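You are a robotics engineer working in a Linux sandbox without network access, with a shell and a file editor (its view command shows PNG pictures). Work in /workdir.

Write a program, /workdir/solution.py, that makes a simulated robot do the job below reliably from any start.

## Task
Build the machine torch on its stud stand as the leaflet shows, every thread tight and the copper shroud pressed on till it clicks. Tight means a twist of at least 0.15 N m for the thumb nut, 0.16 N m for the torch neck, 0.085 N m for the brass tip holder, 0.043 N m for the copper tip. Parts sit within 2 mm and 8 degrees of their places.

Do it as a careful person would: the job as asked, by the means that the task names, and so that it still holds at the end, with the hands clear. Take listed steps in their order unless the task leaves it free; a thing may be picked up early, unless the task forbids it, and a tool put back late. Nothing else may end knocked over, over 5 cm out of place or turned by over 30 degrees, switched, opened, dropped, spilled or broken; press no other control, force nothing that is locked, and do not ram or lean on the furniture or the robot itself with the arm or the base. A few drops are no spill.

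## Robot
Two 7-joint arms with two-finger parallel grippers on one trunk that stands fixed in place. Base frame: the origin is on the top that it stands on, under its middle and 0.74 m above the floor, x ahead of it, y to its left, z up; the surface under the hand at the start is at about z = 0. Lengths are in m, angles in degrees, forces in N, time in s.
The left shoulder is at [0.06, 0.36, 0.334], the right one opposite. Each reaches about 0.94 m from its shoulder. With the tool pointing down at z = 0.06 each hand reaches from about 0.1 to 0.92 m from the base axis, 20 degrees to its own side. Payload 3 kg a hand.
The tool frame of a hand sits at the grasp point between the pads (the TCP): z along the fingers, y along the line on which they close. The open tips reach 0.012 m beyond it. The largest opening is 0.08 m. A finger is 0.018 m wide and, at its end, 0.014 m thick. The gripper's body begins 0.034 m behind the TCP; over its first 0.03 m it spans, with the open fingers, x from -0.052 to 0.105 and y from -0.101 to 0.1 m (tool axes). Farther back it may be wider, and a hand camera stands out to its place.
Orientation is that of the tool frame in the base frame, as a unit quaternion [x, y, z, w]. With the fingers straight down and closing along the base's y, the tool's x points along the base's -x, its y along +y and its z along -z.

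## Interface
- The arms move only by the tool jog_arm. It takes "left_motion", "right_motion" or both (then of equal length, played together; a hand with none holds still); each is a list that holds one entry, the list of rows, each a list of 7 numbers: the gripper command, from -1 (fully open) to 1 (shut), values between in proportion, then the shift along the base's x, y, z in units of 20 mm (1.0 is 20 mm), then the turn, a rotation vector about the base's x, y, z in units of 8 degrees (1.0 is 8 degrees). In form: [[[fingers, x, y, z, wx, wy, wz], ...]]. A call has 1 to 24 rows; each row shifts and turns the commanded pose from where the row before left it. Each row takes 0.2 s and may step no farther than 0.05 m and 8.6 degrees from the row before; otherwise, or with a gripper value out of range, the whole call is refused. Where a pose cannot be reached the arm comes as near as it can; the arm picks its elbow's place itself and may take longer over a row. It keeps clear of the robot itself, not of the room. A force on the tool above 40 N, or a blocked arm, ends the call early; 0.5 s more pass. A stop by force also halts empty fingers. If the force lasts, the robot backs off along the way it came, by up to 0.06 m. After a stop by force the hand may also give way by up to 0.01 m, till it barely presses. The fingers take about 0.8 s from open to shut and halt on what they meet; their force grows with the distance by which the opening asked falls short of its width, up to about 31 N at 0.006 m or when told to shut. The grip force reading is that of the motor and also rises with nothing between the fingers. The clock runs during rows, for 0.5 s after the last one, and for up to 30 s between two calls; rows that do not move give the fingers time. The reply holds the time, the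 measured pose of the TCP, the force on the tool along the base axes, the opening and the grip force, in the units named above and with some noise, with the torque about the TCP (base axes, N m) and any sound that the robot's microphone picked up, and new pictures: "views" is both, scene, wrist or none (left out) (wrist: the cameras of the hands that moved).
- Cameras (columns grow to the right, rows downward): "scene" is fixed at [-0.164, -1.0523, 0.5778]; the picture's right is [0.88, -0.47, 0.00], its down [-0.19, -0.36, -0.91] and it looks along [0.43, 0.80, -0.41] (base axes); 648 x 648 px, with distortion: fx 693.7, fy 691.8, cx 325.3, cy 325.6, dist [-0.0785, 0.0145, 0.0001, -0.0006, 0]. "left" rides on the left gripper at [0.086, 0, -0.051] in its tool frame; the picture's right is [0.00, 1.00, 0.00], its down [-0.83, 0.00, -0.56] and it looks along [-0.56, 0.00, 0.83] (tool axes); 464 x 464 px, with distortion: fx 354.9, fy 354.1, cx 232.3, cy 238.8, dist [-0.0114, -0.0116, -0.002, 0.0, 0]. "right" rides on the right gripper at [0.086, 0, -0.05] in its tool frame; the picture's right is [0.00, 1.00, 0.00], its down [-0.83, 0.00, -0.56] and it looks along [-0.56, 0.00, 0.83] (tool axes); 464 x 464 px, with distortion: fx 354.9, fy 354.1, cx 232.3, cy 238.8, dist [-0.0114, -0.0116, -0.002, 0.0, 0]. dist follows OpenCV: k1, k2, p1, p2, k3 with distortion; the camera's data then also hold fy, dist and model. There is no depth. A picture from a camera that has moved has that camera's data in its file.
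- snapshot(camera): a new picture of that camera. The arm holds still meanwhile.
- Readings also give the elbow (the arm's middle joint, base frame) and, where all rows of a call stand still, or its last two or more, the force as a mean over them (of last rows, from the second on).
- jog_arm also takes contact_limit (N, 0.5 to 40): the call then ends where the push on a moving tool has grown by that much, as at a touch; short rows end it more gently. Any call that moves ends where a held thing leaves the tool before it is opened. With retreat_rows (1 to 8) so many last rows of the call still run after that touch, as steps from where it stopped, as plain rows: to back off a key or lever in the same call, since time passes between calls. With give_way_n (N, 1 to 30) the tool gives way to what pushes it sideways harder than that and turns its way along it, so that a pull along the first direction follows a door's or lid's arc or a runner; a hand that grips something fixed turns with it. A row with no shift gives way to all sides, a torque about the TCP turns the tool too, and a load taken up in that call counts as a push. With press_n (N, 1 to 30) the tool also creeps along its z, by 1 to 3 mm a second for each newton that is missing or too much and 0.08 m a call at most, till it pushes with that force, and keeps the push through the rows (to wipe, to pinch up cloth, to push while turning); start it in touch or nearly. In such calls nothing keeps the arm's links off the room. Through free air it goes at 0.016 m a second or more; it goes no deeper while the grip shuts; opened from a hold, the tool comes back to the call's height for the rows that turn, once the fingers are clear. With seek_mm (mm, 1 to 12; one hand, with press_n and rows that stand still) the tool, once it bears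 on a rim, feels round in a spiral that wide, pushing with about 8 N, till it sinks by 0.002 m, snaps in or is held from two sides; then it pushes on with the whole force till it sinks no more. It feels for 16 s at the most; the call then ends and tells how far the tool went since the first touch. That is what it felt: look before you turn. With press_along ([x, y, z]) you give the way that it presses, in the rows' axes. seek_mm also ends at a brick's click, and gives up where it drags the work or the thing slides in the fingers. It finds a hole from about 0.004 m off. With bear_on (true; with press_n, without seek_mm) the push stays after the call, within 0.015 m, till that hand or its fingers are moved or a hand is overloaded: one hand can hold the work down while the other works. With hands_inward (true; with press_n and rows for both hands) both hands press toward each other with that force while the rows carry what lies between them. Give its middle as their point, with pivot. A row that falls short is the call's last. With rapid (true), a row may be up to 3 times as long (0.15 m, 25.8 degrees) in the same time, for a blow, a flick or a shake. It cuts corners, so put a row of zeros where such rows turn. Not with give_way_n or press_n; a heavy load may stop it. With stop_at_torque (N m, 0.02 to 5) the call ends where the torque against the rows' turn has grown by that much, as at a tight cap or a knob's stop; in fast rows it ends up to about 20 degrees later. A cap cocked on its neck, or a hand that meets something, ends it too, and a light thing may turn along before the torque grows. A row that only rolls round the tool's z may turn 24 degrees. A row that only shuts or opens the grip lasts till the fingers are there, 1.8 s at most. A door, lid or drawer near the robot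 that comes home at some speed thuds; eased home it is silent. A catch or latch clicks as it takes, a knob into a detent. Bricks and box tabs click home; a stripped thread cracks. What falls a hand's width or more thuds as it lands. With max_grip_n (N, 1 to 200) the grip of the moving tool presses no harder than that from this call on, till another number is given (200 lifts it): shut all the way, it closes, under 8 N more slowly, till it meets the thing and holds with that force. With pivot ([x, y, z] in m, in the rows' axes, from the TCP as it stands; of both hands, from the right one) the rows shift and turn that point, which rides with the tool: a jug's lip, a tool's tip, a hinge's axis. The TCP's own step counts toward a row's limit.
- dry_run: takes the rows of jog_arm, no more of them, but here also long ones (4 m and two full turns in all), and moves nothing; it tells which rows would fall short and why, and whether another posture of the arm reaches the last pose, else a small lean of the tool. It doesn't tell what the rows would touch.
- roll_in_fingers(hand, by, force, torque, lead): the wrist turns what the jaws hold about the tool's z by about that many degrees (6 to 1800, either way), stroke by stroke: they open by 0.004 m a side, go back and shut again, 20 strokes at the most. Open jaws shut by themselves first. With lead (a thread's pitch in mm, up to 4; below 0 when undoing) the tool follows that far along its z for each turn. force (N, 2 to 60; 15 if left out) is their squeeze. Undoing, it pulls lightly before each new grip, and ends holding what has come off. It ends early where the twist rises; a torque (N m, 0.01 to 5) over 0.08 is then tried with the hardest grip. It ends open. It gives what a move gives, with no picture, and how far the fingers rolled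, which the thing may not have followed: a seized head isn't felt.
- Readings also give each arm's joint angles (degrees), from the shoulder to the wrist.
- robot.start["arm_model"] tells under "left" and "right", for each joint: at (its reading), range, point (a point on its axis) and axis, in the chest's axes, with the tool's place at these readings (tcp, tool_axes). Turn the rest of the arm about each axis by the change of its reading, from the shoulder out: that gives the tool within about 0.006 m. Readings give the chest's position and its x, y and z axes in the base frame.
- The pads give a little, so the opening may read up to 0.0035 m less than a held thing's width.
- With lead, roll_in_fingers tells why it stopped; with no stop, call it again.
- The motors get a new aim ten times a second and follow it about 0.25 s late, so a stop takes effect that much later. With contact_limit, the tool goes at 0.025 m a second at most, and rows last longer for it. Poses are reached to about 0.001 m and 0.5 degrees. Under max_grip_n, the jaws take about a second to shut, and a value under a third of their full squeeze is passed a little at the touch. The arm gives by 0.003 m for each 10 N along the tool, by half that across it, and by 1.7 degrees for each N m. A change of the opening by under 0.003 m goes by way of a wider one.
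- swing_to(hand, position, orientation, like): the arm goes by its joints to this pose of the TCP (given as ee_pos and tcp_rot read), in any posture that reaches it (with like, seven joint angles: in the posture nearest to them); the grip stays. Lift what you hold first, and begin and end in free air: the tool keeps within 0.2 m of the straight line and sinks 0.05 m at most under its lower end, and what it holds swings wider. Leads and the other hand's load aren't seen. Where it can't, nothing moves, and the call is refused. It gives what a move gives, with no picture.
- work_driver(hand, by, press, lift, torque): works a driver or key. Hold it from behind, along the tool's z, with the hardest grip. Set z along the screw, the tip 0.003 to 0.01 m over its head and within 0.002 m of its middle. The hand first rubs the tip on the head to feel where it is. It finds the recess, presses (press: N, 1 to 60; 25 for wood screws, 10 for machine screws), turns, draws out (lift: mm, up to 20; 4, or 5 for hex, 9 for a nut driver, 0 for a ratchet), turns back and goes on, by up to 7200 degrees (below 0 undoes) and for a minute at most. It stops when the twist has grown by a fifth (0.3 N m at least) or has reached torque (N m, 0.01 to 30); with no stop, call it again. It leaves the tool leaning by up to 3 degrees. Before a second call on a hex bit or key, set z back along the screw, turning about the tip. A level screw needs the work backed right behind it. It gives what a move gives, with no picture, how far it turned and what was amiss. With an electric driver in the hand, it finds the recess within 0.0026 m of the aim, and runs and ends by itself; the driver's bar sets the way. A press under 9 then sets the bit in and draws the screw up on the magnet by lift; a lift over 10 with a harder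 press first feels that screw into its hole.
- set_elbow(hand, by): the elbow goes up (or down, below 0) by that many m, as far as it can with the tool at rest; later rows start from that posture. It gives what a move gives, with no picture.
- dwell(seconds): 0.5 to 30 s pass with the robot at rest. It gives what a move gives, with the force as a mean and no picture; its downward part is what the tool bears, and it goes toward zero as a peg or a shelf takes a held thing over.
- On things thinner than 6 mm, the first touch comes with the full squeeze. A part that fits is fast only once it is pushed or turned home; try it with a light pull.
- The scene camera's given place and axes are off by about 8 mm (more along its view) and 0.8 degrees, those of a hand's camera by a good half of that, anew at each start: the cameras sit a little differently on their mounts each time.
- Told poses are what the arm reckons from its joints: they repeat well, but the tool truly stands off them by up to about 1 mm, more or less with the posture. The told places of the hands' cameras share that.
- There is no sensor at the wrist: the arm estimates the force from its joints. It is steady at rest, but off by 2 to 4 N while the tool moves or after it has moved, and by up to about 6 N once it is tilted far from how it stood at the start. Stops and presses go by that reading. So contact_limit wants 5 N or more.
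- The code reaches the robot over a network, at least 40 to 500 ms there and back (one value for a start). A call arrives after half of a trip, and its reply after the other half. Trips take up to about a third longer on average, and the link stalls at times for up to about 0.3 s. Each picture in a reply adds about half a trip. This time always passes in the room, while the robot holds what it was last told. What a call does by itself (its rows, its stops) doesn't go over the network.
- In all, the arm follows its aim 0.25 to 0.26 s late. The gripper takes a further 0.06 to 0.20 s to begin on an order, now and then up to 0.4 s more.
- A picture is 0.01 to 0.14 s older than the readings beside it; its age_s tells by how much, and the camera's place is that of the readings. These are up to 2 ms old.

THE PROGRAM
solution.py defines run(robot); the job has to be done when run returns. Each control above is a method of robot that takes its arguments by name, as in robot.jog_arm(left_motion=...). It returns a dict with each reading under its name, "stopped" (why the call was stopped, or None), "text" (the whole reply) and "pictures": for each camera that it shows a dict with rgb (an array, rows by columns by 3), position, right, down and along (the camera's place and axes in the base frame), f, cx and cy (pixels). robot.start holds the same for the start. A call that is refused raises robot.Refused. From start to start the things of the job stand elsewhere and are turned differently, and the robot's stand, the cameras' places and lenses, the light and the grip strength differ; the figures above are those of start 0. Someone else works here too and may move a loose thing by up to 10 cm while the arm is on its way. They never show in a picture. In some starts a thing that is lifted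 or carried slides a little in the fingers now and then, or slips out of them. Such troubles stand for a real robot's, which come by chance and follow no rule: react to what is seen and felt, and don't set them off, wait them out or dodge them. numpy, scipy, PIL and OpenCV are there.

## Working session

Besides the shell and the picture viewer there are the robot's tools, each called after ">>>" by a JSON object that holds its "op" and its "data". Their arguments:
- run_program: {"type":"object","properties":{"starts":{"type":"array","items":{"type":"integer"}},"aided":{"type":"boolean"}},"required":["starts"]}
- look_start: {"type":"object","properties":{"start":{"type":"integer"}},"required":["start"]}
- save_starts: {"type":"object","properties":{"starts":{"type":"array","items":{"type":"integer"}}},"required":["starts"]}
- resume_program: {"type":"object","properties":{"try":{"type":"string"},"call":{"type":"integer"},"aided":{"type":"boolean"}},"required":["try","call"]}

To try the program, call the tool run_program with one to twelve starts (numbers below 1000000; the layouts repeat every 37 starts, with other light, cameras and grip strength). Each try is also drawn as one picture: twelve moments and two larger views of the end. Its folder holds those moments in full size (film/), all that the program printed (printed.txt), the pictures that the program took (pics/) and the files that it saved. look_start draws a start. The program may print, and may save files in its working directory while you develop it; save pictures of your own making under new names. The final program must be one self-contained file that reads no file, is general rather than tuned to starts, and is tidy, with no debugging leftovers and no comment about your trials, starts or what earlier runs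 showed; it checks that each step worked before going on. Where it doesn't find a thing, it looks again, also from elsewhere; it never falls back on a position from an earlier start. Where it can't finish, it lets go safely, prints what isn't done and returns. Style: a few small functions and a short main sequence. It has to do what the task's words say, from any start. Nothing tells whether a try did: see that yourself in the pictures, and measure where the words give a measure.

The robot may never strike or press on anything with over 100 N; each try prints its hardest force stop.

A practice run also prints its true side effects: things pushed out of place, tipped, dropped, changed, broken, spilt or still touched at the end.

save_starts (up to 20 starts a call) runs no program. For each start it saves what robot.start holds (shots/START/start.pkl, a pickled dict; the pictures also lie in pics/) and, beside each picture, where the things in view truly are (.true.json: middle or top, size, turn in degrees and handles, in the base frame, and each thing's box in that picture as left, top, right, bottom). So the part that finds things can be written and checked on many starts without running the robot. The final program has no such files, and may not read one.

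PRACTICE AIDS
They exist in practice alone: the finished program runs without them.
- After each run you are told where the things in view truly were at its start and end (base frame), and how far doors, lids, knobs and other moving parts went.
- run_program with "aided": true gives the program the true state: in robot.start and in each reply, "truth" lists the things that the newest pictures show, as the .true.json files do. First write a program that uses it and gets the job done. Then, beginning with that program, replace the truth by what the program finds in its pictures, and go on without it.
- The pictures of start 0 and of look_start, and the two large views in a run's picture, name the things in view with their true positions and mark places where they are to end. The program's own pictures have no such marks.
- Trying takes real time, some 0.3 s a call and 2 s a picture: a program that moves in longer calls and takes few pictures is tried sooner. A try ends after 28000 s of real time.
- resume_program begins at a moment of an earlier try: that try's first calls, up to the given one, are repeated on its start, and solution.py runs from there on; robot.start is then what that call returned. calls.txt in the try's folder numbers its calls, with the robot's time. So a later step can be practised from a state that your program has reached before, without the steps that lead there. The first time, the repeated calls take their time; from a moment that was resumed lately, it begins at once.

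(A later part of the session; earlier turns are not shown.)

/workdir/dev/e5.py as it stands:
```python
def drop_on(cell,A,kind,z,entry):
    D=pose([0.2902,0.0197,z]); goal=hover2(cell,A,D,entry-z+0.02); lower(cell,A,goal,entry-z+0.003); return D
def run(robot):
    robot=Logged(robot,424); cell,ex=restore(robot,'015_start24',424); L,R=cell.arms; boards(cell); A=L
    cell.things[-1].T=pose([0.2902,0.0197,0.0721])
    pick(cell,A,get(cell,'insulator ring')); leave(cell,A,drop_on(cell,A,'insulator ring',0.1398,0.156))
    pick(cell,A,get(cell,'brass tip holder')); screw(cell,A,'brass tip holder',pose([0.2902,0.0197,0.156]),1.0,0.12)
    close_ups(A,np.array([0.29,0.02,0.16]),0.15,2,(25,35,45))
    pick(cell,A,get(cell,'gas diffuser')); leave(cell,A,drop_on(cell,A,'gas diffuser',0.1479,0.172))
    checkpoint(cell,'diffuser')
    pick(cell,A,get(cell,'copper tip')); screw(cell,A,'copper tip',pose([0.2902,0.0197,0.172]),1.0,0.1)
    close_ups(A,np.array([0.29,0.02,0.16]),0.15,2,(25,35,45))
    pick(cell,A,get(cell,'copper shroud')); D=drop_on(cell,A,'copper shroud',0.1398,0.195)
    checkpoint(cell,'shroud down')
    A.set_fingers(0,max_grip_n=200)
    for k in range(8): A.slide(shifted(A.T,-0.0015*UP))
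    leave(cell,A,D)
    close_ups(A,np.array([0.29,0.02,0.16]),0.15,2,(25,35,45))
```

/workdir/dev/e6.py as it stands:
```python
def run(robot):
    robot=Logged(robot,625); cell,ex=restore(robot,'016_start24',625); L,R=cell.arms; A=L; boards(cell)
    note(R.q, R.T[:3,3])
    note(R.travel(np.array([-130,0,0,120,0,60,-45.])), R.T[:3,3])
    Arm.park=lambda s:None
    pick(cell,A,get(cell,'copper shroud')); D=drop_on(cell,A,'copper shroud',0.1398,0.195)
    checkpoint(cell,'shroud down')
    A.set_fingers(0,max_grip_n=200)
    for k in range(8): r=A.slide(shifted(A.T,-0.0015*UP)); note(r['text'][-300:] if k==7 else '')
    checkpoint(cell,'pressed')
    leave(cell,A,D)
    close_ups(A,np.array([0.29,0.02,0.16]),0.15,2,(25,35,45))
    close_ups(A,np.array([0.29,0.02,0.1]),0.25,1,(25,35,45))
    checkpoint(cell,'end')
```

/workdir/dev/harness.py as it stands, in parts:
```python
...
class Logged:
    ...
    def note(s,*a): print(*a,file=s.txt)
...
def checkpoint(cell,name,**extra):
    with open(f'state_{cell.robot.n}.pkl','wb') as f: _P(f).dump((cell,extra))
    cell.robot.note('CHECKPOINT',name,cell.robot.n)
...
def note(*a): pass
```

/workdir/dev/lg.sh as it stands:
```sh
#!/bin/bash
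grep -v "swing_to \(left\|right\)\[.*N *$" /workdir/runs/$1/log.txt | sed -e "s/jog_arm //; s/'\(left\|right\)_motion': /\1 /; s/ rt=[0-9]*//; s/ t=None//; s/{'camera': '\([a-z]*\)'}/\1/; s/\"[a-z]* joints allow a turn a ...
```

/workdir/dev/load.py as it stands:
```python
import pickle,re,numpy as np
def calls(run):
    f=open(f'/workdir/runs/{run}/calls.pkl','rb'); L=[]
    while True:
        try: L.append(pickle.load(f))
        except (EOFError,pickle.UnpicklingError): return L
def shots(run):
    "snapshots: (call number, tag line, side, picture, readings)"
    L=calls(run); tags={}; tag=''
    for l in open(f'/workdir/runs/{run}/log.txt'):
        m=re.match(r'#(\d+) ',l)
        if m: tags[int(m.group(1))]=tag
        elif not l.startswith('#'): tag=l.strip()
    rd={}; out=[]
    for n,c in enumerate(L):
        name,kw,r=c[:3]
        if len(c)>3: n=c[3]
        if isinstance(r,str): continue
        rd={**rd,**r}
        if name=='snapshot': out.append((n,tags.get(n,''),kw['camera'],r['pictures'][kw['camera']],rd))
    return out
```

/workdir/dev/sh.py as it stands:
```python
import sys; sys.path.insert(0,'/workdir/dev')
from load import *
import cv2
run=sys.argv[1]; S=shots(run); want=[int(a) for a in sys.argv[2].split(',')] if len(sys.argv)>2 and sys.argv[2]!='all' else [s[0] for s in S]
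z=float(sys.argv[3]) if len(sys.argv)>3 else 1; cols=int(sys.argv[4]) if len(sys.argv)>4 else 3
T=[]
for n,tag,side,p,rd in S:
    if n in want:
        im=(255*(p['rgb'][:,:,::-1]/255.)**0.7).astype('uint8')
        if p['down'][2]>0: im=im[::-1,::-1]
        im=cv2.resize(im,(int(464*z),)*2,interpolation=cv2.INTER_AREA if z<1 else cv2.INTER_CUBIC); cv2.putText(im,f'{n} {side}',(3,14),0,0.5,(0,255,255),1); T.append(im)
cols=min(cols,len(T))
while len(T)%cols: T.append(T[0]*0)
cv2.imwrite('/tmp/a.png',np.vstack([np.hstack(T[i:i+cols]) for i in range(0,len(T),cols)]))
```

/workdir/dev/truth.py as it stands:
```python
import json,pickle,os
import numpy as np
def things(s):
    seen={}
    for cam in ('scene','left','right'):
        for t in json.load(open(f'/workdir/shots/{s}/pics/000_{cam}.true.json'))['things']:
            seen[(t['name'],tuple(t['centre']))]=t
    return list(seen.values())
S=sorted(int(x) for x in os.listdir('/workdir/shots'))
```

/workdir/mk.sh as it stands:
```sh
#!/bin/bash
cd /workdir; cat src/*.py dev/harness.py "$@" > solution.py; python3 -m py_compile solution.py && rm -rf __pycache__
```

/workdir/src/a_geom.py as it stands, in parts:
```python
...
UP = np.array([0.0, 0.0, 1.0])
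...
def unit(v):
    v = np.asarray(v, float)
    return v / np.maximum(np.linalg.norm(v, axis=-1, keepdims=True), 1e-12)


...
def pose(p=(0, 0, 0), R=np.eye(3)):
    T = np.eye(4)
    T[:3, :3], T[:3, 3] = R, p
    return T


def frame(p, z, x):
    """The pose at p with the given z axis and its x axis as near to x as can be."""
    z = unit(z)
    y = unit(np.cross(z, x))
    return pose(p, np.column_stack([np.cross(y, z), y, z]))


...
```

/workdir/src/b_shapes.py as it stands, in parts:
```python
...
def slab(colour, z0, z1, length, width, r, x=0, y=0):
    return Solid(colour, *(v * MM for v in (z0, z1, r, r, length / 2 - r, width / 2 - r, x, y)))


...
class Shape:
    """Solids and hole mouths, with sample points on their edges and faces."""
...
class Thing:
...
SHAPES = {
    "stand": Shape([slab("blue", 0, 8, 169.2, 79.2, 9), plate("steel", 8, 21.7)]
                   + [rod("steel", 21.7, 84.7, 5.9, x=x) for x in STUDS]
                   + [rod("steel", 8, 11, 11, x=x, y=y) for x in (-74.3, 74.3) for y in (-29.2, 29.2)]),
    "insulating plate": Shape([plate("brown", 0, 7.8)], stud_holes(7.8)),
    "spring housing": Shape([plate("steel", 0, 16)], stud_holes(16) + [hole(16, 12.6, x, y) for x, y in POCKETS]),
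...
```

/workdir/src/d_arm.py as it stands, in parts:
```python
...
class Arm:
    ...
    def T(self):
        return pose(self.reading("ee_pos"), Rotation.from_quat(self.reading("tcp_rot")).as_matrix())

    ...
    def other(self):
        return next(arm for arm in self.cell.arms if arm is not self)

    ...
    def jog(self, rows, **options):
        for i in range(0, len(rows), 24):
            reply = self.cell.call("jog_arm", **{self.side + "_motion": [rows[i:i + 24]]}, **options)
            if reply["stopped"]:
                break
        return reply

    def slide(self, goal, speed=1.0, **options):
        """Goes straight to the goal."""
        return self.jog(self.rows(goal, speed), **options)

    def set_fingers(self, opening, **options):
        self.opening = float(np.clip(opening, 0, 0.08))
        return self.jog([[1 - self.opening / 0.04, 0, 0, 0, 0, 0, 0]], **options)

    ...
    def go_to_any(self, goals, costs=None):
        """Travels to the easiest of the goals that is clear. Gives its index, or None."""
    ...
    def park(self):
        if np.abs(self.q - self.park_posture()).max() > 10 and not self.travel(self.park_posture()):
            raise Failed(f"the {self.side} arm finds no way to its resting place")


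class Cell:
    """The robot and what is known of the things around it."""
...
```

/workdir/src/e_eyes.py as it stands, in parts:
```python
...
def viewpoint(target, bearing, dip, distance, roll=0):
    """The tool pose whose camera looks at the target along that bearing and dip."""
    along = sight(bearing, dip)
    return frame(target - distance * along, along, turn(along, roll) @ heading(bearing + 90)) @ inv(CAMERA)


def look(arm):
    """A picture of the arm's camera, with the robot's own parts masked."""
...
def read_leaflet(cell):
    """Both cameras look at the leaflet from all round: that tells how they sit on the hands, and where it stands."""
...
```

>>> {"op": "resume_program", "data": {"try": "016_start24", "call": 625, "aided": true}}

```text
start 24: the program crashed; ended at 1113 s after 16 calls; force stops 0; side effects: torch shroud is still touched; picture: runs/018_start24/film.png
truly, at the start (base frame, m): insulating plate middle [0.26, 0.215, 0.023], turned -90.0 degrees; spring housing middle [0.17, 0.107, 0.008], turned 95.0 degrees; die spring middle [0.367, 0.13, 0.012], turned 51.0 degrees; die spring middle [0.485, 0.312, 0.012], turned -151.0 degrees; die spring middle [0.365, 0.439, 0.012], turned 25.0 degrees; die spring middle [0.249, 0.441, 0.012], turned 112.0 degrees; neck plate middle [0.335, 0.269, 0.031], turned -84.0 degrees; insulator ring middle [0.186, 0.001, 0.005], turned 175.0 degrees; gas diffuser middle [0.369, -0.297, 0.022], turned 152.0 degrees; thumb nut middle [0.352, -0.052, 0.008], turned -20.0 degrees; thumb nut middle [0.43, -0.044, 0.008], turned 2.0 degrees; torch neck middle [0.191, -0.06, 0.043], turned -162.0 degrees; brass tip holder middle [0.413, -0.263, 0.024], turned -171.0 degrees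; copper tip middle [0.189, -0.147, 0.015], turned -98.0 degrees; copper shroud middle [0.189, -0.24, 0.029], turned -60.0 degrees; leaflet middle [0.635, 0.037, 0.133], turned -94.0 degrees
truly, at the end (base frame, m): copper shroud middle [0.188, -0.24, 0.089], turned -60.0 degrees; blue neck board middle [0.354, -0.243, 0.011], turned -94.0 degrees
Traceback (most recent call last):
  File "solution.py", line 981, in run
    pick(cell,A,get(cell,'copper shroud')); D=drop_on(cell,A,'copper shroud',0.1398,0.195)
                                              ^^^^^^^
NameError: name 'drop_on' is not defined
```

```bash
cd /workdir; dev/lg.sh 018_start24 300
```

```text
[-76.  -35.2   0.8 130.1   0.4  80.  -45.5] [ 0.1587 -0.7282  0.4903]
True [-0.2884 -0.7773  0.3228]
LOOK copper shroud
#630 snapshot left   
#632 snapshot left   
truth copper shroud [ 189. -240.    0.] axis [0. 0. 1.] yaw -60.00
fit copper shroud [ 189.52 -239.32   -0.23] axis [ 0.0043 -0.0009  1.    ] yaw -29.95
#633 t=1102.7 {left 1x[0.022, 0.0, 0.0, 0.0, 0.0, 0.0, 0.0]} p=[0.1917, -0.2353, 0.1025] F=[-0.5, -0.1, -1.2] M=[0.05, -0.08, -0.07] g=0.0389 0.1N   
GRASP 0.012
#635 snapshot left   
pre copper shroud [ 189.72 -239.81   -0.28] axis [0.0003 0.0001 1.    ] yaw -27.68
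#636 t=1106.7 {left 2x[0.022, -0.001, -0.019, -1.093, -0.009, 0.004, 0.008]} p=[0.1894, -0.2403, 0.0362] F=[0.8, 0.0, 0.4] M=[0.2, 0.07, 0.03] g=0.0389 0.1N   
#637 t=1108.6 {left 1x[0.022, 0.012, 0.048, -0.321, 0.0, 0.0, 0.003], contact_limit: 8} p=[0.1904, -0.239, 0.0299] F=[1.0, -0.1, -0.4] M=[-0.01, 0.11, -0.04] g=0.0389 0.1N   
#638 t=1110.3 {left 1x[1.0, 0.0, 0.0, 0.0, 0.0, 0.0, 0.0], max_grip_n: 15} p=[0.1903, -0.2389, 0.0297] F=[0.5, 0.1, 0.7] M=[0.02, 0.03, -0.05] g=0.026 13.1N   
#639 snapshot left   
#640 t=1112.3 {left 2x[1.0, 0.0, 0.0, 1.5, 0.0, 0.0, 0.0]} p=[0.1897, -0.2389, 0.0895] F=[0.1, 0.0, -2.0] M=[0.11, -0.08, -0.09] g=0.026 13.6N   
HELD copper shroud [-0.78  0.   29.93] axis [ 0.  0. -1.] yaw 75.08
#641 snapshot left   
```

```bash
cd /workdir; head -2 dev/e5.py >> dev/x.py; cat >> dev/e6.py <<'EOF'
    # how near may the hands come?
    L.park=None
    M=np.array([0.36,0.0,0.40]); cell.things.append(Thing('room over the table',pose([0.3,0,0])))
    cell.things.pop()
    L.set_fingers(0.02); R.set_fingers(0.034)
    for k,(zl,zr,perp) in enumerate((([0,-1,0],[0,1,0],True),([0,-0.9,-0.43],[0,0.9,-0.43],False),([0,-0.7,-0.7],[0,0.7,-0.7],False))):
        zl,zr=unit(zl),unit(zr)
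        TL=frame(M-0.08*zl,zl,UP); TR=frame(M-0.08*zr,zr,[-1,0,0] if perp else UP)
        note('CASE',k,L.go_to_any([TL]),R.go_to_any([TR]))
        L.slide(frame(M-0.006*zl,zl,UP))
        rows=[[1-R.opening/0.04,*(zr*0.2).tolist(),0,0,0]]*20
        r=robot.dry_run(right_motion=[rows]); note(r['text'])
        r=R.jog(rows[:15 if k else 18],contact_limit=6); note('at',(M-R.T[:3,3])@zr); look(L); look(R)
        r=R.jog([[1-R.opening/0.04,*(-zr*1.5).tolist(),0,0,0]]*3); L.slide(TL)
EOF
./mk.sh dev/x.py dev/e6.py
```

```text
(no output)
```

>>> {"op": "resume_program", "data": {"try": "016_start24", "call": 625, "aided": true}}

```text
start 24: the program ran to its end; ended at 1211 s after 77 calls; force stops 0; side effects: none; picture: runs/019_start24/film.png
truly, at the start (base frame, m): insulating plate middle [0.26, 0.215, 0.023], turned -90.0 degrees; spring housing middle [0.17, 0.107, 0.008], turned 95.0 degrees; die spring middle [0.367, 0.13, 0.012], turned 51.0 degrees; die spring middle [0.485, 0.312, 0.012], turned -151.0 degrees; die spring middle [0.365, 0.439, 0.012], turned 25.0 degrees; die spring middle [0.249, 0.441, 0.012], turned 112.0 degrees; neck plate middle [0.335, 0.269, 0.031], turned -84.0 degrees; insulator ring middle [0.186, 0.001, 0.005], turned 175.0 degrees; gas diffuser middle [0.369, -0.297, 0.022], turned 152.0 degrees; thumb nut middle [0.352, -0.052, 0.008], turned -20.0 degrees; thumb nut middle [0.43, -0.044, 0.008], turned 2.0 degrees; torch neck middle [0.191, -0.06, 0.043], turned -162.0 degrees; brass tip holder middle [0.413, -0.263, 0.024], turned -171.0 degrees; copper tip middle [0.189, -0.147, 0.015], turned -98.0 degrees; copper shroud middle [0.189, -0.24, 0.029], turned -60.0 degrees; leaflet middle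 [0.635, 0.037, 0.133], turned -94.0 degrees
truly, at the end (base frame, m): insulating plate middle [0.29, 0.019, 0.026], turned -90.0 degrees; spring housing middle [0.29, 0.021, 0.038], turned -90.0 degrees; neck plate middle [0.29, 0.019, 0.065], turned -91.0 degrees; thumb nut middle [0.352, -0.052, 0.008], turned -20.0 degrees; thumb nut middle [0.29, -0.028, 0.076], turned -7.0 degrees; torch neck middle [0.29, 0.019, 0.115], turned 107.0 degrees; copper tip middle [0.29, 0.019, 0.181], turned -31.0 degrees; copper shroud middle [0.29, 0.019, 0.169], turned 126.0 degrees
```

```bash
cd /workdir; dev/lg.sh 019_start24 420 | tail -n +18
```

```text
#641 snapshot left   
[ 67.9 -16.6 -12.2 150.4  -4.9  46.1 100. ]
#644 t=1116.9 {left 1x[1.0, -0.03, 0.001, -0.87, 0.019, -0.007, 0.019]} p=[0.2896, 0.0197, 0.2262] F=[1.4, -0.9, -1.4] M=[0.02, 0.08, 0.06] g=0.0268 13.5N   
#645 t=1118.0 {left 1x[1.0, 0.015, -0.019, 0.055, -0.04, -0.013, -0.045]} p=[0.2896, 0.0191, 0.228] F=[1.4, 0.1, -1.5] M=[-0.02, 0.11, -0.09] g=0.0268 13.6N   
#646 t=1119.1 {left 1x[1.0, 0.015, 0.011, -0.035, 0.032, -0.002, 0.032]} p=[0.2896, 0.0192, 0.2275] F=[1.0, -0.3, -1.5] M=[0.06, 0.09, -0.03] g=0.0268 13.2N   
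settled [-0.2963 -0.1164  0.2012] [-0.1087 -0.052  -0.2586]
#647 snapshot left   
CHECKPOINT hover copper shroud 647
#648 t=1123.3 {left 3x[1.0, 0.005, 0.002, -1.023, 0.005, 0.002, 0.011], contact_limit: 6} p=[0.2897, 0.0193, 0.1693] F=[1.0, -0.1, -4.9] M=[0.18, 0.17, 0.05] g=0.0268 13.1N STOP 3 (left hand): TOUCH {heard: snap} 
DEPTH [-0.1963 -0.0164  0.2012]
#649 snapshot left   
CHECKPOINT shroud down 649
#650 t=1125.4 {left 1x[1.0, 0.0, 0.0, 0.0, 0.0, 0.0, 0.0], max_grip_n: 200} p=[0.2898, 0.0193, 0.1693] F=[2.1, 0.7, -4.7] M=[0.06, 0.23, 0.02] g=0.0267 32.5N   
#651 t=1126.5 {left 1x[1.0, 0.0, 0.0, -0.075, 0.0, 0.0, 0.0]} p=[0.29, 0.0193, 0.1693] F=[0.8, 0.8, 1.0] M=[0.2, 0.27, 0.01] g=0.0267 32.5N   

#652 t=1127.6 {left 1x[1.0, 0.0, 0.0, -0.075, 0.0, 0.0, 0.0]} p=[0.29, 0.0192, 0.1693] F=[0.3, 3.1, 3.8] M=[0.09, 0.27, 0.03] g=0.0267 32.1N   

#653 t=1128.7 {left 1x[1.0, 0.0, 0.0, -0.075, 0.0, 0.0, 0.0]} p=[0.2902, 0.0192, 0.1693] F=[0.0, 3.7, 9.6] M=[0.21, 0.39, -0.01] g=0.0267 33.2N   

#654 t=1129.8 {left 1x[1.0, 0.0, 0.0, -0.075, 0.0, 0.0, 0.0]} p=[0.2904, 0.0193, 0.1697] F=[-1.5, 5.0, 12.4] M=[0.2, 0.31, 0.01] g=0.0267 33.0N   

#655 t=1130.8 {left 1x[1.0, 0.0, 0.0, -0.075, 0.0, 0.0, 0.0]} p=[0.2906, 0.0192, 0.1697] F=[-2.7, 5.7, 17.4] M=[0.33, 0.34, 0.01] g=0.0267 32.2N   

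#656 t=1131.9 {left 1x[1.0, 0.0, 0.0, -0.075, 0.0, 0.0, 0.0]} p=[0.2907, 0.0192, 0.1696] F=[-2.8, 6.8, 19.7] M=[0.31, 0.36, 0.06] g=0.0267 32.7N   

#657 t=1133.0 {left 1x[1.0, 0.0, 0.0, -0.075, 0.0, 0.0, 0.0]} p=[0.2908, 0.019, 0.1694] F=[-2.7, 7.8, 25.9] M=[0.35, 0.47, 0.08] g=0.0267 32.5N   

#658 t=1134.1 {left 1x[1.0, 0.0, 0.0, -0.075, 0.0, 0.0, 0.0]} p=[0.2909, 0.0189, 0.1693] F=[-1.9, 9.6, 27.2] M=[0.32, 0.35, 0.05] g=0.0267 32.3N   
ht_grasp_force: 0.1
right_joint angles: [-121.8, -0.1, -8.3, 120.2, 0.0, 59.8, -45.3]
right_elbow: [0.007, -0.4229, 0.6498]
left joints allow a turn about the tools z of: [310.0, -20.0]
chest position: [-0.0002, -0.0001, 0.3339]
chest axes: [[1.0, 0.0, 0.0003], [0.0, 1.0, 0.0], [-0.0003, 0.0, 1.0]]
CHECKPOINT pressed 658
#659 t=1136.4 {left 1x[0.132, 0.0, 0.0, 0.0, 0.0, 0.0, 0.0]} p=[0.2907, 0.0191, 0.1693] F=[0.9, -0.2, -1.3] M=[0.03, 0.19, -0.02] g=0.0347 0.0N   
#660 t=1137.7 {left 2x[0.132, 0.0, 0.0, 1.5, 0.0, 0.0, 0.0]} p=[0.2901, 0.02, 0.2183] F=[0.5, -0.1, -1.7] M=[0.08, 0.05, -0.1] g=0.0347 0.2N   
#661 snapshot left   
#664 snapshot left   
#669 snapshot left   
#671 snapshot left   
CHECKPOINT end 671
#672 t=1156.4 {left 1x[0.5, 0.0, 0.0, 0.0, 0.0, 0.0, 0.0]} p=[0.3542, 0.1299, 0.2066] F=[1.3, 0.2, -0.1] M=[0.04, 0.07, -0.07] g=0.0197 0.0N   
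#673 t=1157.9 {right 1x[0.15, 0.0, 0.0, 0.0, 0.0, 0.0, 0.0]} p=[-0.2896, -0.7767, 0.3222] F=[0.7, -2.0, 0.4] M=[0.19, -0.07, 0.04] g=0.0337 0.1N   
CASE 0 0 0
#679 t=1173.5 {left 3x[0.5, -0.002, -1.233, 0.007, -0.002, 0.002, 0.002]} p=[0.3598, 0.0061, 0.4005] F=[1.2, -3.2, 3.6] M=[0.67, -0.02, -0.01] g=0.0197 0.1N   
#680 dry_run {right 20x[0.15, 0.0, 0.2, 0.0, 0.0, 0.0, 0.0]}  {every row is in reach: } 
every row is in reach
#681 t=1179.2 {right 18x[0.15, 0.0, 0.2, 0.0, 0.0, 0.0, 0.0], contact_limit: 6} p=[0.3604, -0.0085, 0.3999] F=[0.0, -2.1, 1.0] M=[-0.36, 0.11, -0.39] g=0.0337 0.0N   
at 0.0085
#682 snapshot left   
#683 snapshot right   
#684 t=1181.8 {right 3x[0.15, -0.0, -1.5, -0.0, 0.0, 0.0, 0.0]} p=[0.3596, -0.098, 0.3999] F=[1.1, 1.9, -1.6] M=[0.06, 0.05, -0.21] g=0.0337 0.2N   
#685 t=1183.2 {left 3x[0.5, 0.005, 1.228, -0.005, -0.0, 0.005, 0.005]} p=[0.3603, 0.0795, 0.3997] F=[1.5, -4.1, 3.1] M=[0.62, -0.25, 0.0] g=0.0197 0.1N   
CASE 1 0 0
#688 t=1190.3 {left 3x[0.5, 0.002, -1.103, -0.522, 0.015, -0.006, 0.004]} p=[0.3601, 0.0064, 0.403] F=[1.1, -1.6, 2.0] M=[0.43, 0.04, 0.13] g=0.0197 0.1N   
#689 dry_run {right 20x[0.15, 0.0, 0.18, -0.086, 0.0, 0.0, 0.0]}  {every row is in reach: } 
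every row is in reach
#690 t=1194.6 {right 15x[0.15, 0.0, 0.18, -0.086, 0.0, 0.0, 0.0], contact_limit: 6} p=[0.3604, -0.0196, 0.4092] F=[1.2, -4.3, 1.2] M=[-0.13, 0.05, -0.21] g=0.0337 0.0N   
at 0.021651281341226812
#691 snapshot left   
#692 snapshot right   
#693 t=1197.3 {right 3x[0.15, -0.0, -1.353, 0.647, 0.0, 0.0, 0.0]} p=[0.3592, -0.1, 0.4478] F=[2.4, -0.3, 0.1] M=[-0.09, 0.16, -0.13] g=0.0337 0.0N   
#694 t=1198.8 {left 3x[0.5, 0.008, 1.105, 0.525, -0.014, 0.008, 0.007]} p=[0.3601, 0.0728, 0.4347] F=[1.1, -3.8, 1.6] M=[0.41, -0.24, 0.13] g=0.0197 0.1N   
CASE 2 0 None
#696 t=1202.0 {left 3x[0.5, 0.002, -0.878, -0.873, -0.004, 0.008, 0.001]} p=[0.3604, 0.0033, 0.4038] F=[0.0, -1.6, 2.3] M=[0.4, -0.26, 0.15] g=0.0197 0.1N   
#697 dry_run {right 20x[0.15, 0.0, 0.141, -0.141, 0.0, 0.0, 0.0]}  {every row is in reach: } 
every row is in reach
#698 t=1206.3 {right 15x[0.15, 0.0, 0.141, -0.141, 0.0, 0.0, 0.0], contact_limit: 6} p=[0.3596, -0.0576, 0.4056] F=[1.0, -1.0, 0.5] M=[-0.25, 0.12, -0.27] g=0.0337 0.1N   
at 0.0446891485709898
#699 snapshot left   
#700 snapshot right   
#701 t=1208.9 {right 3x[0.15, -0.0, -1.061, 1.061, 0.0, 0.0, 0.0]} p=[0.3605, -0.1219, 0.469] F=[1.6, -0.3, -2.1] M=[0.09, 0.15, -0.21] g=0.0337 0.0N   
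#702 t=1210.4 {left 3x[0.5, -0.005, 0.884, 0.878, 0.003, -0.012, 0.005]} p=[0.3597, 0.0569, 0.457] F=[0.7, -2.1, 1.8] M=[0.29, -0.26, 0.02] g=0.0197 0.0N   
```

```bash
cd /workdir; python3 dev/sh.py 019_start24 647,649,664,669,671,682,683,691,692 1 3
```

```text
(no output)
```

View /tmp/a.png

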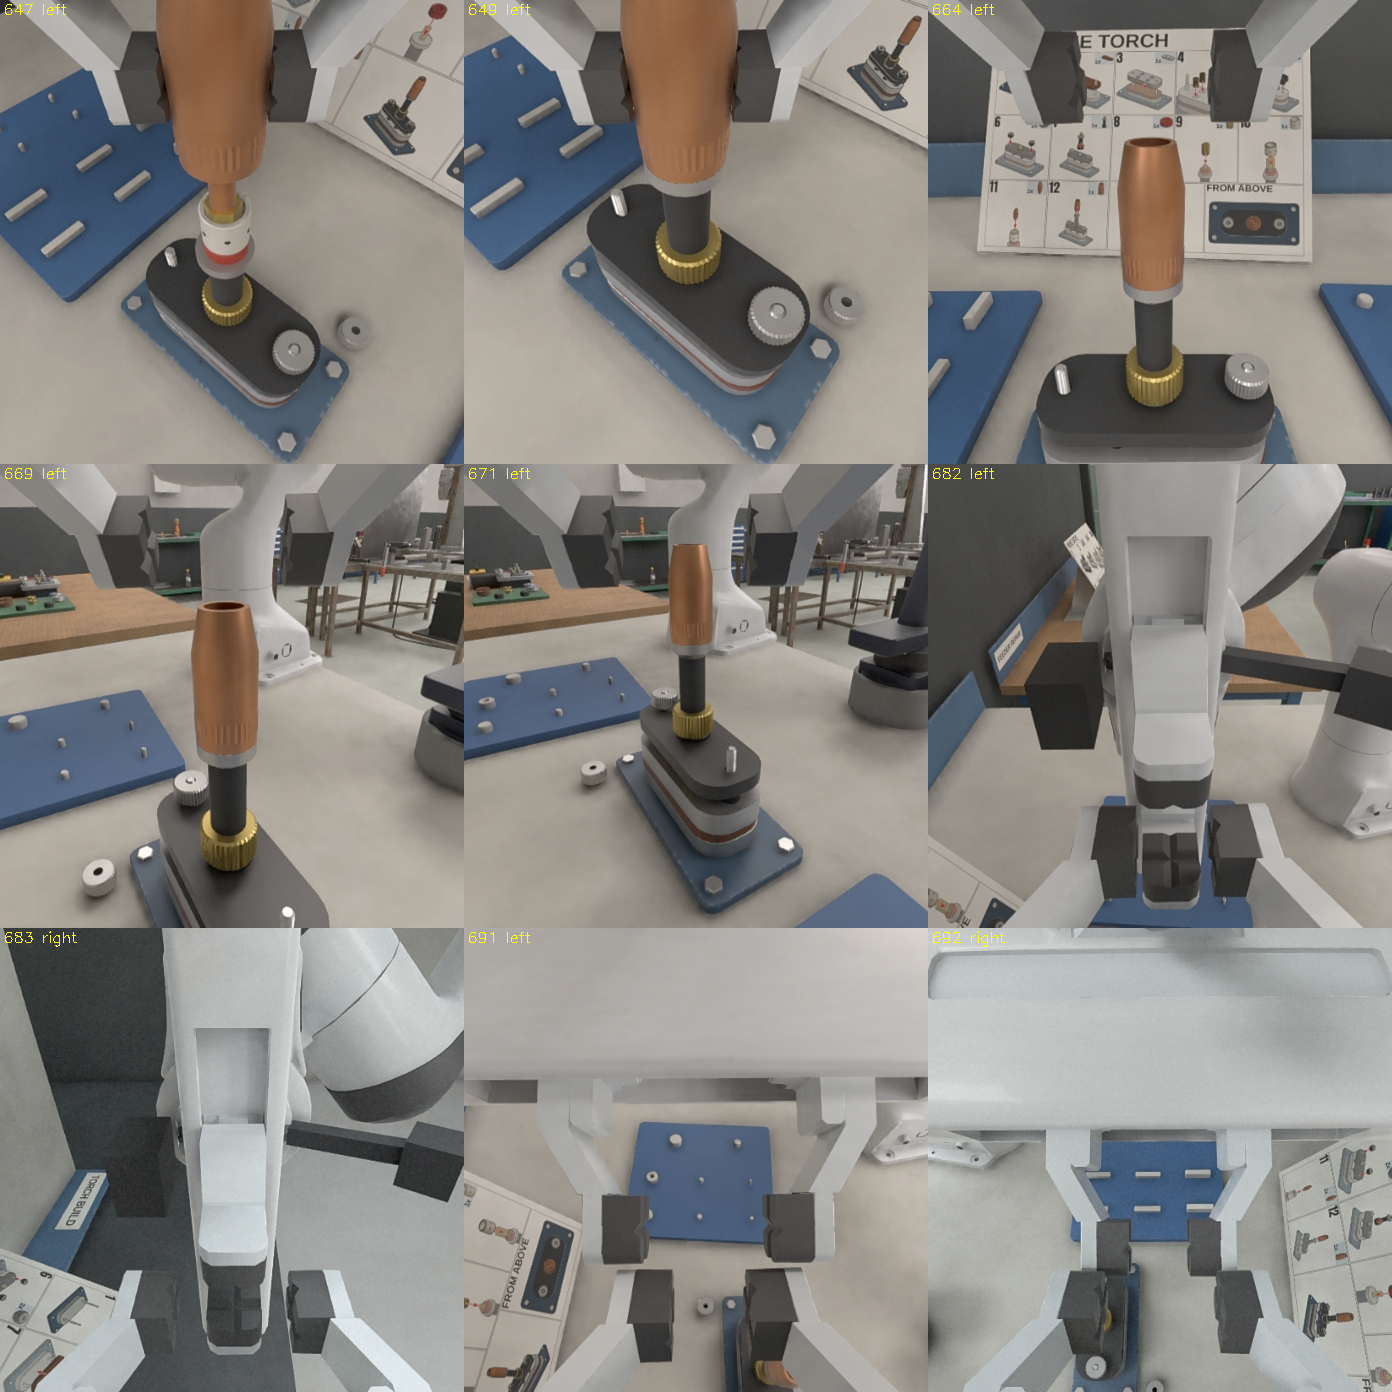

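```bash
cd /workdir; cat dev/e3.py; python3 -c "
import sys; sys.path.insert(0,'dev')
from load import *
for r in ('006_start3','006_start33'):
    S=shots(r); print([(s[0],s[1][:14]) for s in S])
"
```

```text
CAM=pose([0.0861,0,-0.0501],np.array([[0,1,0],[-0.8267,0,-0.5626],[-0.5626,0,0.8267]]).T)
def view_pose(target,d,dist,down):
    d=unit(d); C=frame(np.array(target)-d*dist,d,np.cross(down,d)); return C@inv(CAM)
def from_truth(cell,truth):
    cell.things=[]
    for i,t in enumerate(truth):
        c=np.array(t['centre']); s=np.array(t['size'])*1000; k=t['name']+str(i)
        if t['name']=='leaflet':
            SHAPES[k]=Shape([slab('w',-150,0,430,300,2)])
            u=heading(t['yaw']); v=np.cross(UP,u)
            d=v*math.cos(1.1)+UP*math.sin(1.1)
            cell.things.append(Thing(k,frame(c*[1,1,0]-v*0.0965+d*0.148,np.cross(u,d),u))); continue
        top=t['foot_top_z'][1]*1000
        SHAPES[k]=Shape([slab('w',0,top,s[0],s[1],4)] if s[0]>60 else [rod('w',0,top,max(s) if t['tilt']>20 else s[0])])
        cell.things.append(Thing(k,pose(c*[1,1,0],turn(UP,t['yaw']))))
    ins=[t for t in truth if t['name']=='insulating plate'][0]
    SHAPES['st']=Shape([slab('w',0,95,130,200,10)]); cell.things.append(Thing('st',pose([0.29,ins['centre'][1]-0.21,0])))
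def run(robot):
    robot=Logged(robot); cell=Cell(robot); truth=robot.start['truth']; from_truth(cell,truth)
    st=cell.things[-1].T[:3,3]
    for arm in cell.arms: arm.park()
    lf=[t for t in truth if t['name']=='leaflet'][0]['centre']
    for arm in cell.arms:
        tg=np.array([lf[0]-0.07,lf[1],0.08])
        for az,el,roll in ((0,55,0),(0,60,60),(0,60,-60),(30,50,120),(-30,50,-120),(0,70,180),(40,45,0),(-40,45,0)):
            d=heading(az)*math.cos(math.radians(el))-UP*math.sin(math.radians(el))
            if arm.go_to_any([view_pose(tg,d,dist,turn(d,roll)@heading(az)) for dist in (0.3,0.36)],[0,2]) is not None:
                robot.note('CAL',arm.side,arm.q); cell.call('snapshot',camera=arm.side)
        for g in (0.0,0.03,0.06,0.08):
            arm.set_fingers(g); robot.note('FING'); cell.call('snapshot',camera=arm.side)
        T=arm.T
        for k in range(3): arm.slide(shifted(arm.T,[0,0,0]))
        for k in range(3): arm.slide(shifted(arm.T,[0.0003,0,0]))
        for k in range(3): arm.slide(T)
        arm.park()
    L=[(t['name'],np.array(t['centre']),0.14 if t['size'][0]<0.05 else 0.19) for t in truth if t['name'] not in('leaflet',) and 'board' not in t['name']]+[('stand',st+0.03*UP,0.22)]
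    for arm,sg in zip(cell.arms,(1,-1)):
        for name,c,dist in L:
            if (c[1]>0)!=(sg>0): continue
            if name=='torch neck': dist=0.17
            for az0,el in ((0,45),(120,40),(240,60),(0,80)):
                G=[];C=[]
                for da in (0,30,-30,60,-60):
                    for de in (0,10,20):
                        for dd in (0,0.02,0.05):
                            d=heading(az0+da)*math.cos(math.radians(el+de))-UP*math.sin(math.radians(el+de))
                            G.append(view_pose(c,d,dist+dd,heading(az0+da))); C.append(abs(da)/30+de/5+dd*60)
                if arm.go_to_any(G,C) is not None:
                    robot.note('PART',name,c,arm.q); cell.call('snapshot',camera=arm.side)
                else: robot.note('NOVIEW',name)
        arm.park()
[(9, 'CAL left [ 42.'), (11, 'CAL left [ 53.'), (13, 'CAL left [ 42.'), (16, 'CAL left [ 69.'), (21, 'CAL left [ 36.'), (26, 'CAL left [ 40.'), (29, 'CAL left [ 53.'), (31, 'CAL left [ 37.'), (33, 'FING'), (35, 'FING'), (37, 'FING'), (39, 'FING'), (55, 'CAL right [ 34'), (57, 'CAL right [ 34'), (60, 'CAL right [ 49'), (64, 'CAL right [ 18'), (69, 'CAL right [ 63'), (72, 'CAL right [ 43'), (75, 'CAL right [ 31'), (77, 'CAL right [ 44'), (79, 'FING'), (81, 'FING'), (83, 'FING'), (85, 'FING'), (103, 'PART insulatin'), (107, 'PART insulatin'), (109, 'PART insulatin'), (112, 'PART spring ho'), (116, 'PART spring ho'), (118, 'PART spring ho'), (120, 'PART spring ho'), (122, 'PART die sprin'), (127, 'PART die sprin'), (131, 'PART die sprin'), (135, 'PART die sprin'), (139, 'PART die sprin'), (143, 'PART die sprin'), (145, 'PART die sprin'), (148, 'PART die sprin'), (152, 'PART die sprin'), (155, 'PART die sprin'), (157, 'PART die sprin'), (160, 'PART die sprin'), (164, 'PART die sprin'),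 (167, 'PART die sprin'), (169, 'PART die sprin'), (173, 'PART neck plat'), (176, 'PART neck plat'), (178, 'PART neck plat'), (180, 'PART neck plat'), (187, 'PART thumb nut'), (191, 'PART thumb nut'), (196, 'PART stand [0.'), (199, 'PART stand [0.'), (201, 'PART stand [0.'), (203, 'PART stand [0.'), (211, 'PART insulator'), (214, 'PART insulator'), (218, 'PART insulator'), (223, 'PART insulator'), (229, 'PART gas diffu'), (231, 'PART gas diffu'), (236, 'PART gas diffu'), (241, 'PART gas diffu'), (244, 'PART thumb nut'), (247, 'PART thumb nut'), (249, 'PART thumb nut'), (252, 'PART thumb nut'), (255, 'PART torch nec'), (258, 'PART torch nec'), (261, 'PART brass tip'), (264, 'PART copper ti'), (267, 'PART copper ti'), (270, 'PART copper ti'), (272, 'PART copper ti'), (275, 'PART copper sh'), (278, 'PART copper sh'), (280, 'PART copper sh'), (284, 'PART copper sh')]
[(8, 'CAL left [ 30.'), (10, 'CAL left [ 46.'), (13, 'CAL left [ 26.'), (16, 'CAL left [ 60.'), (21, 'CAL left [ 10.'), (25, 'CAL left [ 34.'), (28, 'CAL left [ 34.'), (30, 'CAL left [ 26.'), (32, 'FING'), (34, 'FING'), (36, 'FING'), (38, 'FING'), (54, 'CAL right [ 46'), (56, 'CAL right [ 42'), (59, 'CAL right [ 56'), (63, 'CAL right [ 36'), (68, 'CAL right [ 70'), (71, 'CAL right [ 55'), (74, 'CAL right [ 44'), (76, 'CAL right [ 55'), (78, 'FING'), (80, 'FING'), (82, 'FING'), (84, 'FING'), (102, 'PART insulatin'), (106, 'PART insulatin'), (108, 'PART insulatin'), (112, 'PART spring ho'), (116, 'PART spring ho'), (118, 'PART spring ho'), (121, 'PART spring ho'), (125, 'PART die sprin'), (128, 'PART die sprin'), (132, 'PART die sprin'), (136, 'PART die sprin'), (138, 'PART die sprin'), (142, 'PART die sprin'), (144, 'PART die sprin'), (148, 'PART die sprin'), (153, 'PART die sprin'), (157, 'PART die sprin'), (159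, 'PART neck plat'), (163, 'PART neck plat'), (165, 'PART neck plat'), (167, 'PART neck plat'), (169, 'PART stand [0.'), (172, 'PART stand [0.'), (174, 'PART stand [0.'), (176, 'PART stand [0.'), (183, 'PART insulator'), (188, 'PART insulator'), (190, 'PART insulator'), (195, 'PART insulator'), (197, 'PART gas diffu'), (202, 'PART gas diffu'), (207, 'PART gas diffu'), (209, 'PART gas diffu'), (213, 'PART thumb nut'), (216, 'PART thumb nut'), (219, 'PART torch nec'), (221, 'PART torch nec'), (224, 'PART torch nec'), (227, 'PART torch nec'), (230, 'PART brass tip'), (233, 'PART brass tip'), (237, 'PART brass tip'), (241, 'PART brass tip'), (245, 'PART copper ti'), (249, 'PART copper sh'), (253, 'PART copper sh'), (256, 'PART copper sh'), (260, 'PART copper sh')]
```

```bash
cd /workdir; python3 - <<'EOF'
import cv2,numpy as np
T=[]
for s in list(range(0,28))+list(range(29,37)):
    im=cv2.imread(f'shots/{s}/pics/000_left.png'); im=cv2.resize(im,(232,232),interpolation=cv2.INTER_AREA); cv2.putText(im,str(s),(3,14),0,0.5,(0,255,255),1); T.append(im)
cv2.imwrite('/tmp/a.png',np.vstack([np.hstack(T[i:i+6]) for i in range(0,36,6)]))
EOF
```

```text
(no output)
```

View /tmp/a.png

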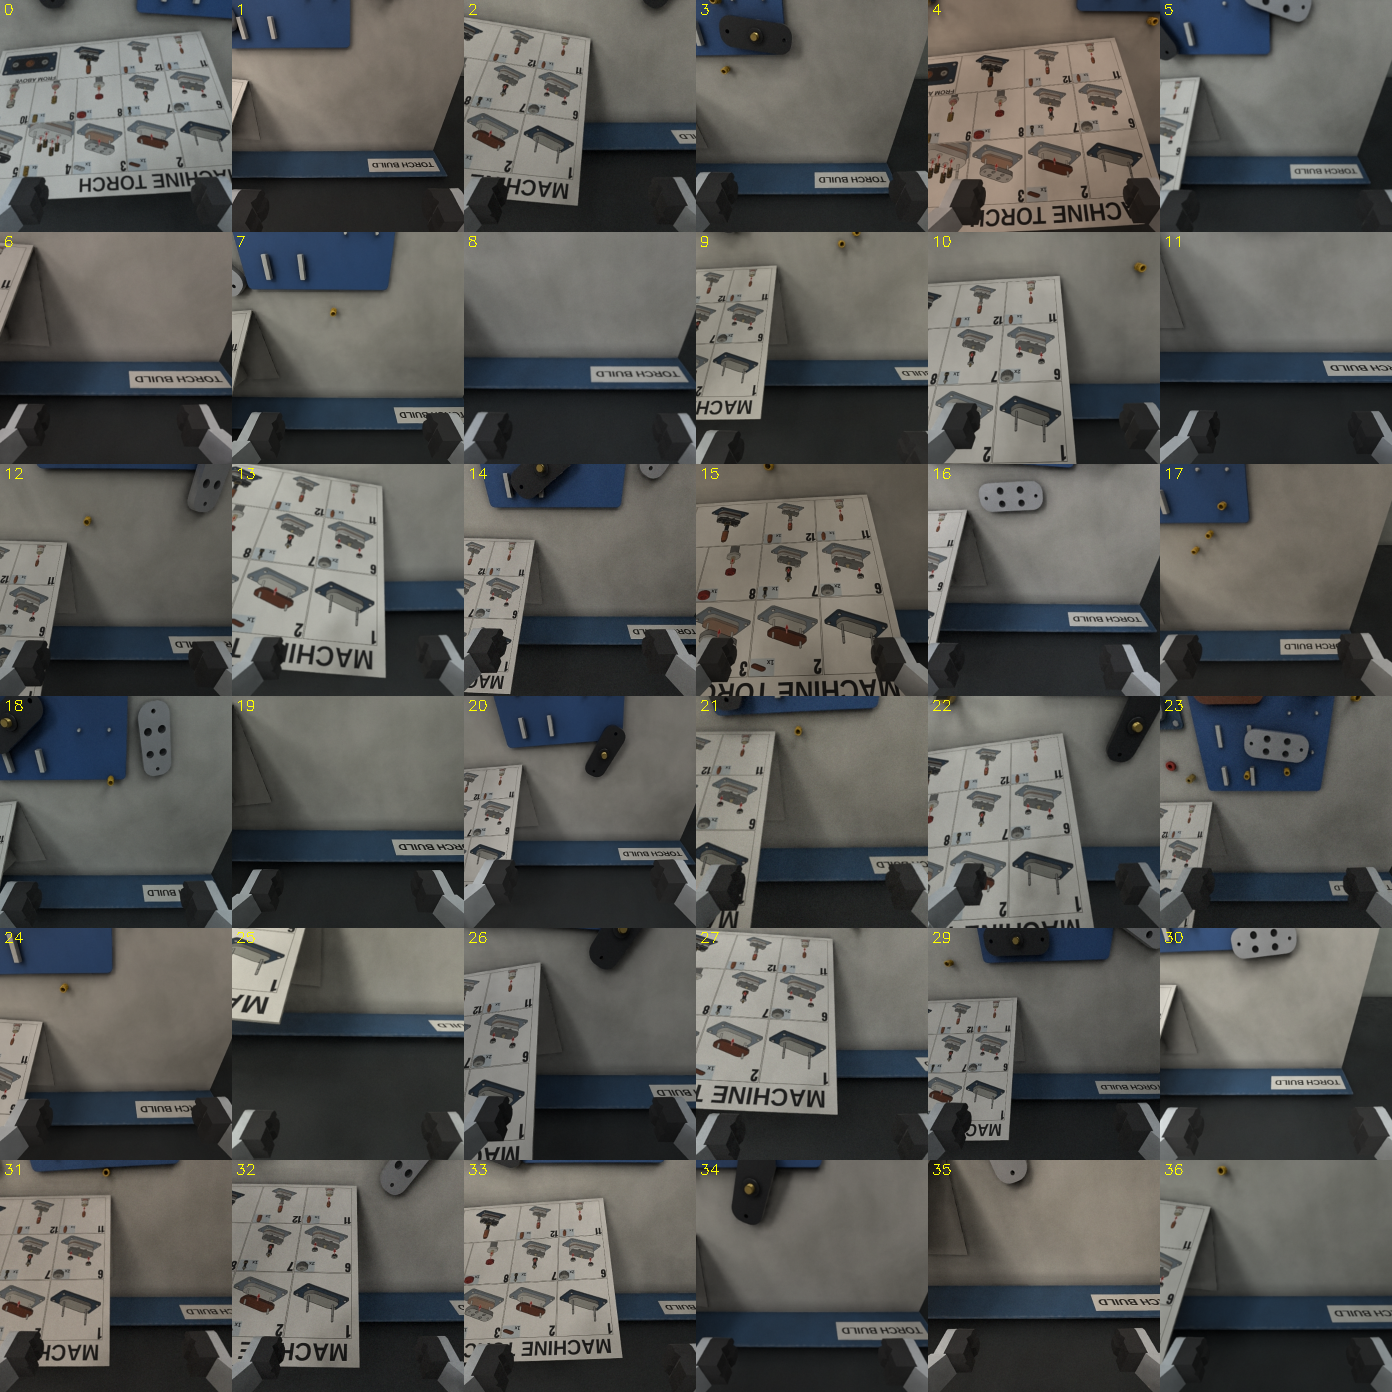

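```bash
cd /workdir; python3 - <<'EOF'
import sys; sys.path.insert(0,'dev')
from truth import *
import math
for s in S:
    if s>36: continue
    out=[]
    for t in things(s):
        if 'board' in t['name'] or t['name']=='leaflet': continue
        c=t['centre']
        for sg in (1,-1):
            r=math.hypot(c[0]-0.06,c[1]-0.36*sg)
            if r<0.19: out.append(f"{t['name'].split()[-1]}({c[0]:.2f},{c[1]:.2f}) r={r:.3f} far={math.hypot(c[0]-0.06,c[1]+0.36*sg):.2f}"+(f" tilt{t['tilt']}" if t['tilt']>5 else ''))
    print(s,len([t for t in things(s) if 'board' not in t['name'] and t['name']!='leaflet']),'; '.join(out))
EOF
```

```text
0 13 nut(0.25,-0.37) r=0.187 far=0.75; nut(0.17,-0.35) r=0.108 far=0.72; tip(0.21,-0.42) r=0.160 far=0.80
1 15 spring(0.18,0.39) r=0.121 far=0.75; spring(0.23,0.40) r=0.179 far=0.78; shroud(0.10,-0.22) r=0.144 far=0.58
2 15 shroud(0.18,-0.32) r=0.122 far=0.69
3 15 spring(0.20,0.24) r=0.186 far=0.62; holder(0.17,-0.23) r=0.172 far=0.60
4 15 nut(0.18,-0.35) r=0.125 far=0.72
5 15 
6 15 neck(0.17,-0.23) r=0.169 far=0.60; holder(0.24,-0.31) r=0.186 far=0.70
7 15 spring(0.18,0.27) r=0.147 far=0.64; nut(0.18,-0.26) r=0.152 far=0.63; nut(0.20,-0.32) r=0.148 far=0.70
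8 15 plate(0.24,0.32) r=0.183 far=0.70; holder(0.18,-0.25) r=0.161 far=0.62
9 15 spring(0.20,0.28) r=0.161 far=0.65; ring(0.23,-0.40) r=0.172 far=0.78; neck(0.17,-0.39) r=0.115 far=0.76
10 15 housing(0.19,0.26) r=0.167 far=0.63; tip(0.18,-0.36) r=0.120 far=0.73; shroud(0.19,-0.31) r=0.141 far=0.68
11 15 holder(0.22,-0.27) r=0.188 far=0.65
12 15 plate(0.21,0.27) r=0.173 far=0.65
13 15 neck(0.19,-0.31) r=0.134 far=0.68
14 15 diffuser(0.17,-0.22) r=0.178 far=0.59
15 13 
16 15 ring(0.23,-0.33) r=0.174 far=0.71; neck(0.24,-0.41) r=0.188 far=0.80
17 15 ring(0.16,-0.21) r=0.182 far=0.58
18 14 nut(0.10,-0.17) r=0.190 far=0.54
19 15 spring(0.24,0.33) r=0.188 far=0.71
20 15 plate(0.22,0.28) r=0.181 far=0.66; spring(0.11,0.24) r=0.134 far=0.60; holder(0.12,-0.22) r=0.150 far=0.59
21 15 spring(0.21,0.42) r=0.163 far=0.79; spring(0.19,0.30) r=0.146 far=0.67
22 14 
23 15 spring(0.20,0.35) r=0.138 far=0.72; neck(0.20,0.25) r=0.176 far=0.63
24 15 shroud(0.19,-0.24) r=0.176 far=0.61
25 14 diffuser(0.22,-0.37) r=0.159 far=0.75; holder(0.14,-0.26) r=0.132 far=0.62
26 15 spring(0.23,0.29) r=0.187 far=0.68; neck(0.17,-0.28) r=0.140 far=0.65 tilt91
27 15 spring(0.19,0.40) r=0.140 far=0.77; spring(0.15,0.28) r=0.121 far=0.64; shroud(0.14,-0.20) r=0.184 far=0.56
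29 15 diffuser(0.20,-0.32) r=0.147 far=0.69
30 15 nut(0.18,-0.27) r=0.148 far=0.65
31 15 spring(0.18,0.24) r=0.168 far=0.61; neck(0.18,-0.24) r=0.170 far=0.61 tilt91
32 15 
33 15 spring(0.21,0.39) r=0.151 far=0.76; nut(0.21,-0.30) r=0.160 far=0.68 tilt90; tip(0.21,-0.25) r=0.187 far=0.63
34 14 diffuser(0.19,-0.23) r=0.183 far=0.61
35 14 spring(0.25,0.33) r=0.189 far=0.71; shroud(0.21,-0.41) r=0.158 far=0.79
36 15 spring(0.24,0.39) r=0.179 far=0.77; nut(0.23,-0.32) r=0.172 far=0.70
```

```bash
cd /workdir; cat >> src/e_eyes.py <<'EOF'


def survey(cell):
    """Pictures of the whole table top."""
    views = []
    for arm in cell.arms:
        outward = np.sign(arm.foot[1])
        arm.other.park()
        stops = [(0.40, y, b) for y, b in ((0.08, -30), (0.25, 30), (0.42, -30), (0.59, 30))]
        stops += [(0.19, y, b) for y, b in ((0.59, -130), (0.42, -150), (0.25, 150), (0.08, -140))]
        for x, y, bearing in stops:
            options = [(b, dip, d) for b in (0, -20, 20, -40, 40, -70, 70) for dip in (66, 56, 76) for d in (0.3, 0.34)]
            goals = [viewpoint(np.array([x, y * outward, 0.01]), (bearing + b) * outward, dip, d) for b, dip, d in options]
            if arm.go_to_any(goals, [abs(b) / 20 + abs(dip - 66) / 10 + 20 * d for b, dip, d in options]) is not None:
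                views.append(look(arm))
    return views
EOF
cat > dev/e7.py <<'EOF'
def run(robot):
    robot=Logged(robot); cell=Cell(robot); cell.things=[Thing('room over the table',pose([0.3,0,0]))]
    for arm in cell.arms: arm.park()
    note('CAL'); leaflet,views=read_leaflet(cell)
    SHAPES['low']=Shape([slab('',0,110,700,1600,2)])
    cell.things=[leaflet,Thing('low',pose([0.3,0,0]))]
    note('SURVEY'); survey(cell); checkpoint(cell,'survey')
EOF
sed -n 1,20p dev/e4.py; ./mk.sh dev/e7.py
```

```text
DOWN=np.diag([-1.0,1,-1])
TCPZ={'insulating plate':13,'spring housing':15,'neck plate':25,'die spring':28,'thumb nut':17.5,'torch neck':66,'insulator ring':13,'brass tip holder':20,'gas diffuser':18,'copper tip':21,'copper shroud':30}
WIDTH={'insulating plate':50.2,'spring housing':50.2,'neck plate':50.2,'die spring':11.4,'thumb nut':21.9,'torch neck':27.1,'insulator ring':19.7,'brass tip holder':12.9,'gas diffuser':20.7,'copper tip':9.9,'copper shroud':27.1}
def from_truth(cell,truth):
    for t in truth:
        c=np.array(t['centre']); s=np.array(t['size'])*1000; k=t['name']
        if k=='leaflet': continue
        if 'board' in k:
            SHAPES[k]=Shape([slab('blue',0,12,s[0],s[1],6)]); cell.things.append(Thing(k,pose(c*[1,1,0],turn(UP,t['yaw'])))); continue
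        cell.things.append(Thing(k,pose([c[0],c[1],t['foot_top_z'][0]],turn(UP,t['yaw']))))
    ins=[t for t in truth if t['name']=='insulating plate'][0]
    cell.things.append(Thing('stand',pose([0.29,ins['centre'][1]-0.195,0],turn(UP,90))))
def support(t,views):
    s=0
    for v in views:
        P,xy,n=v.edges_of(t)
        if len(P)>4:
            o,c=v.find_edges(xy,n,2); s+=(c*np.exp(-o**2)-0.3).sum()
    return s
```

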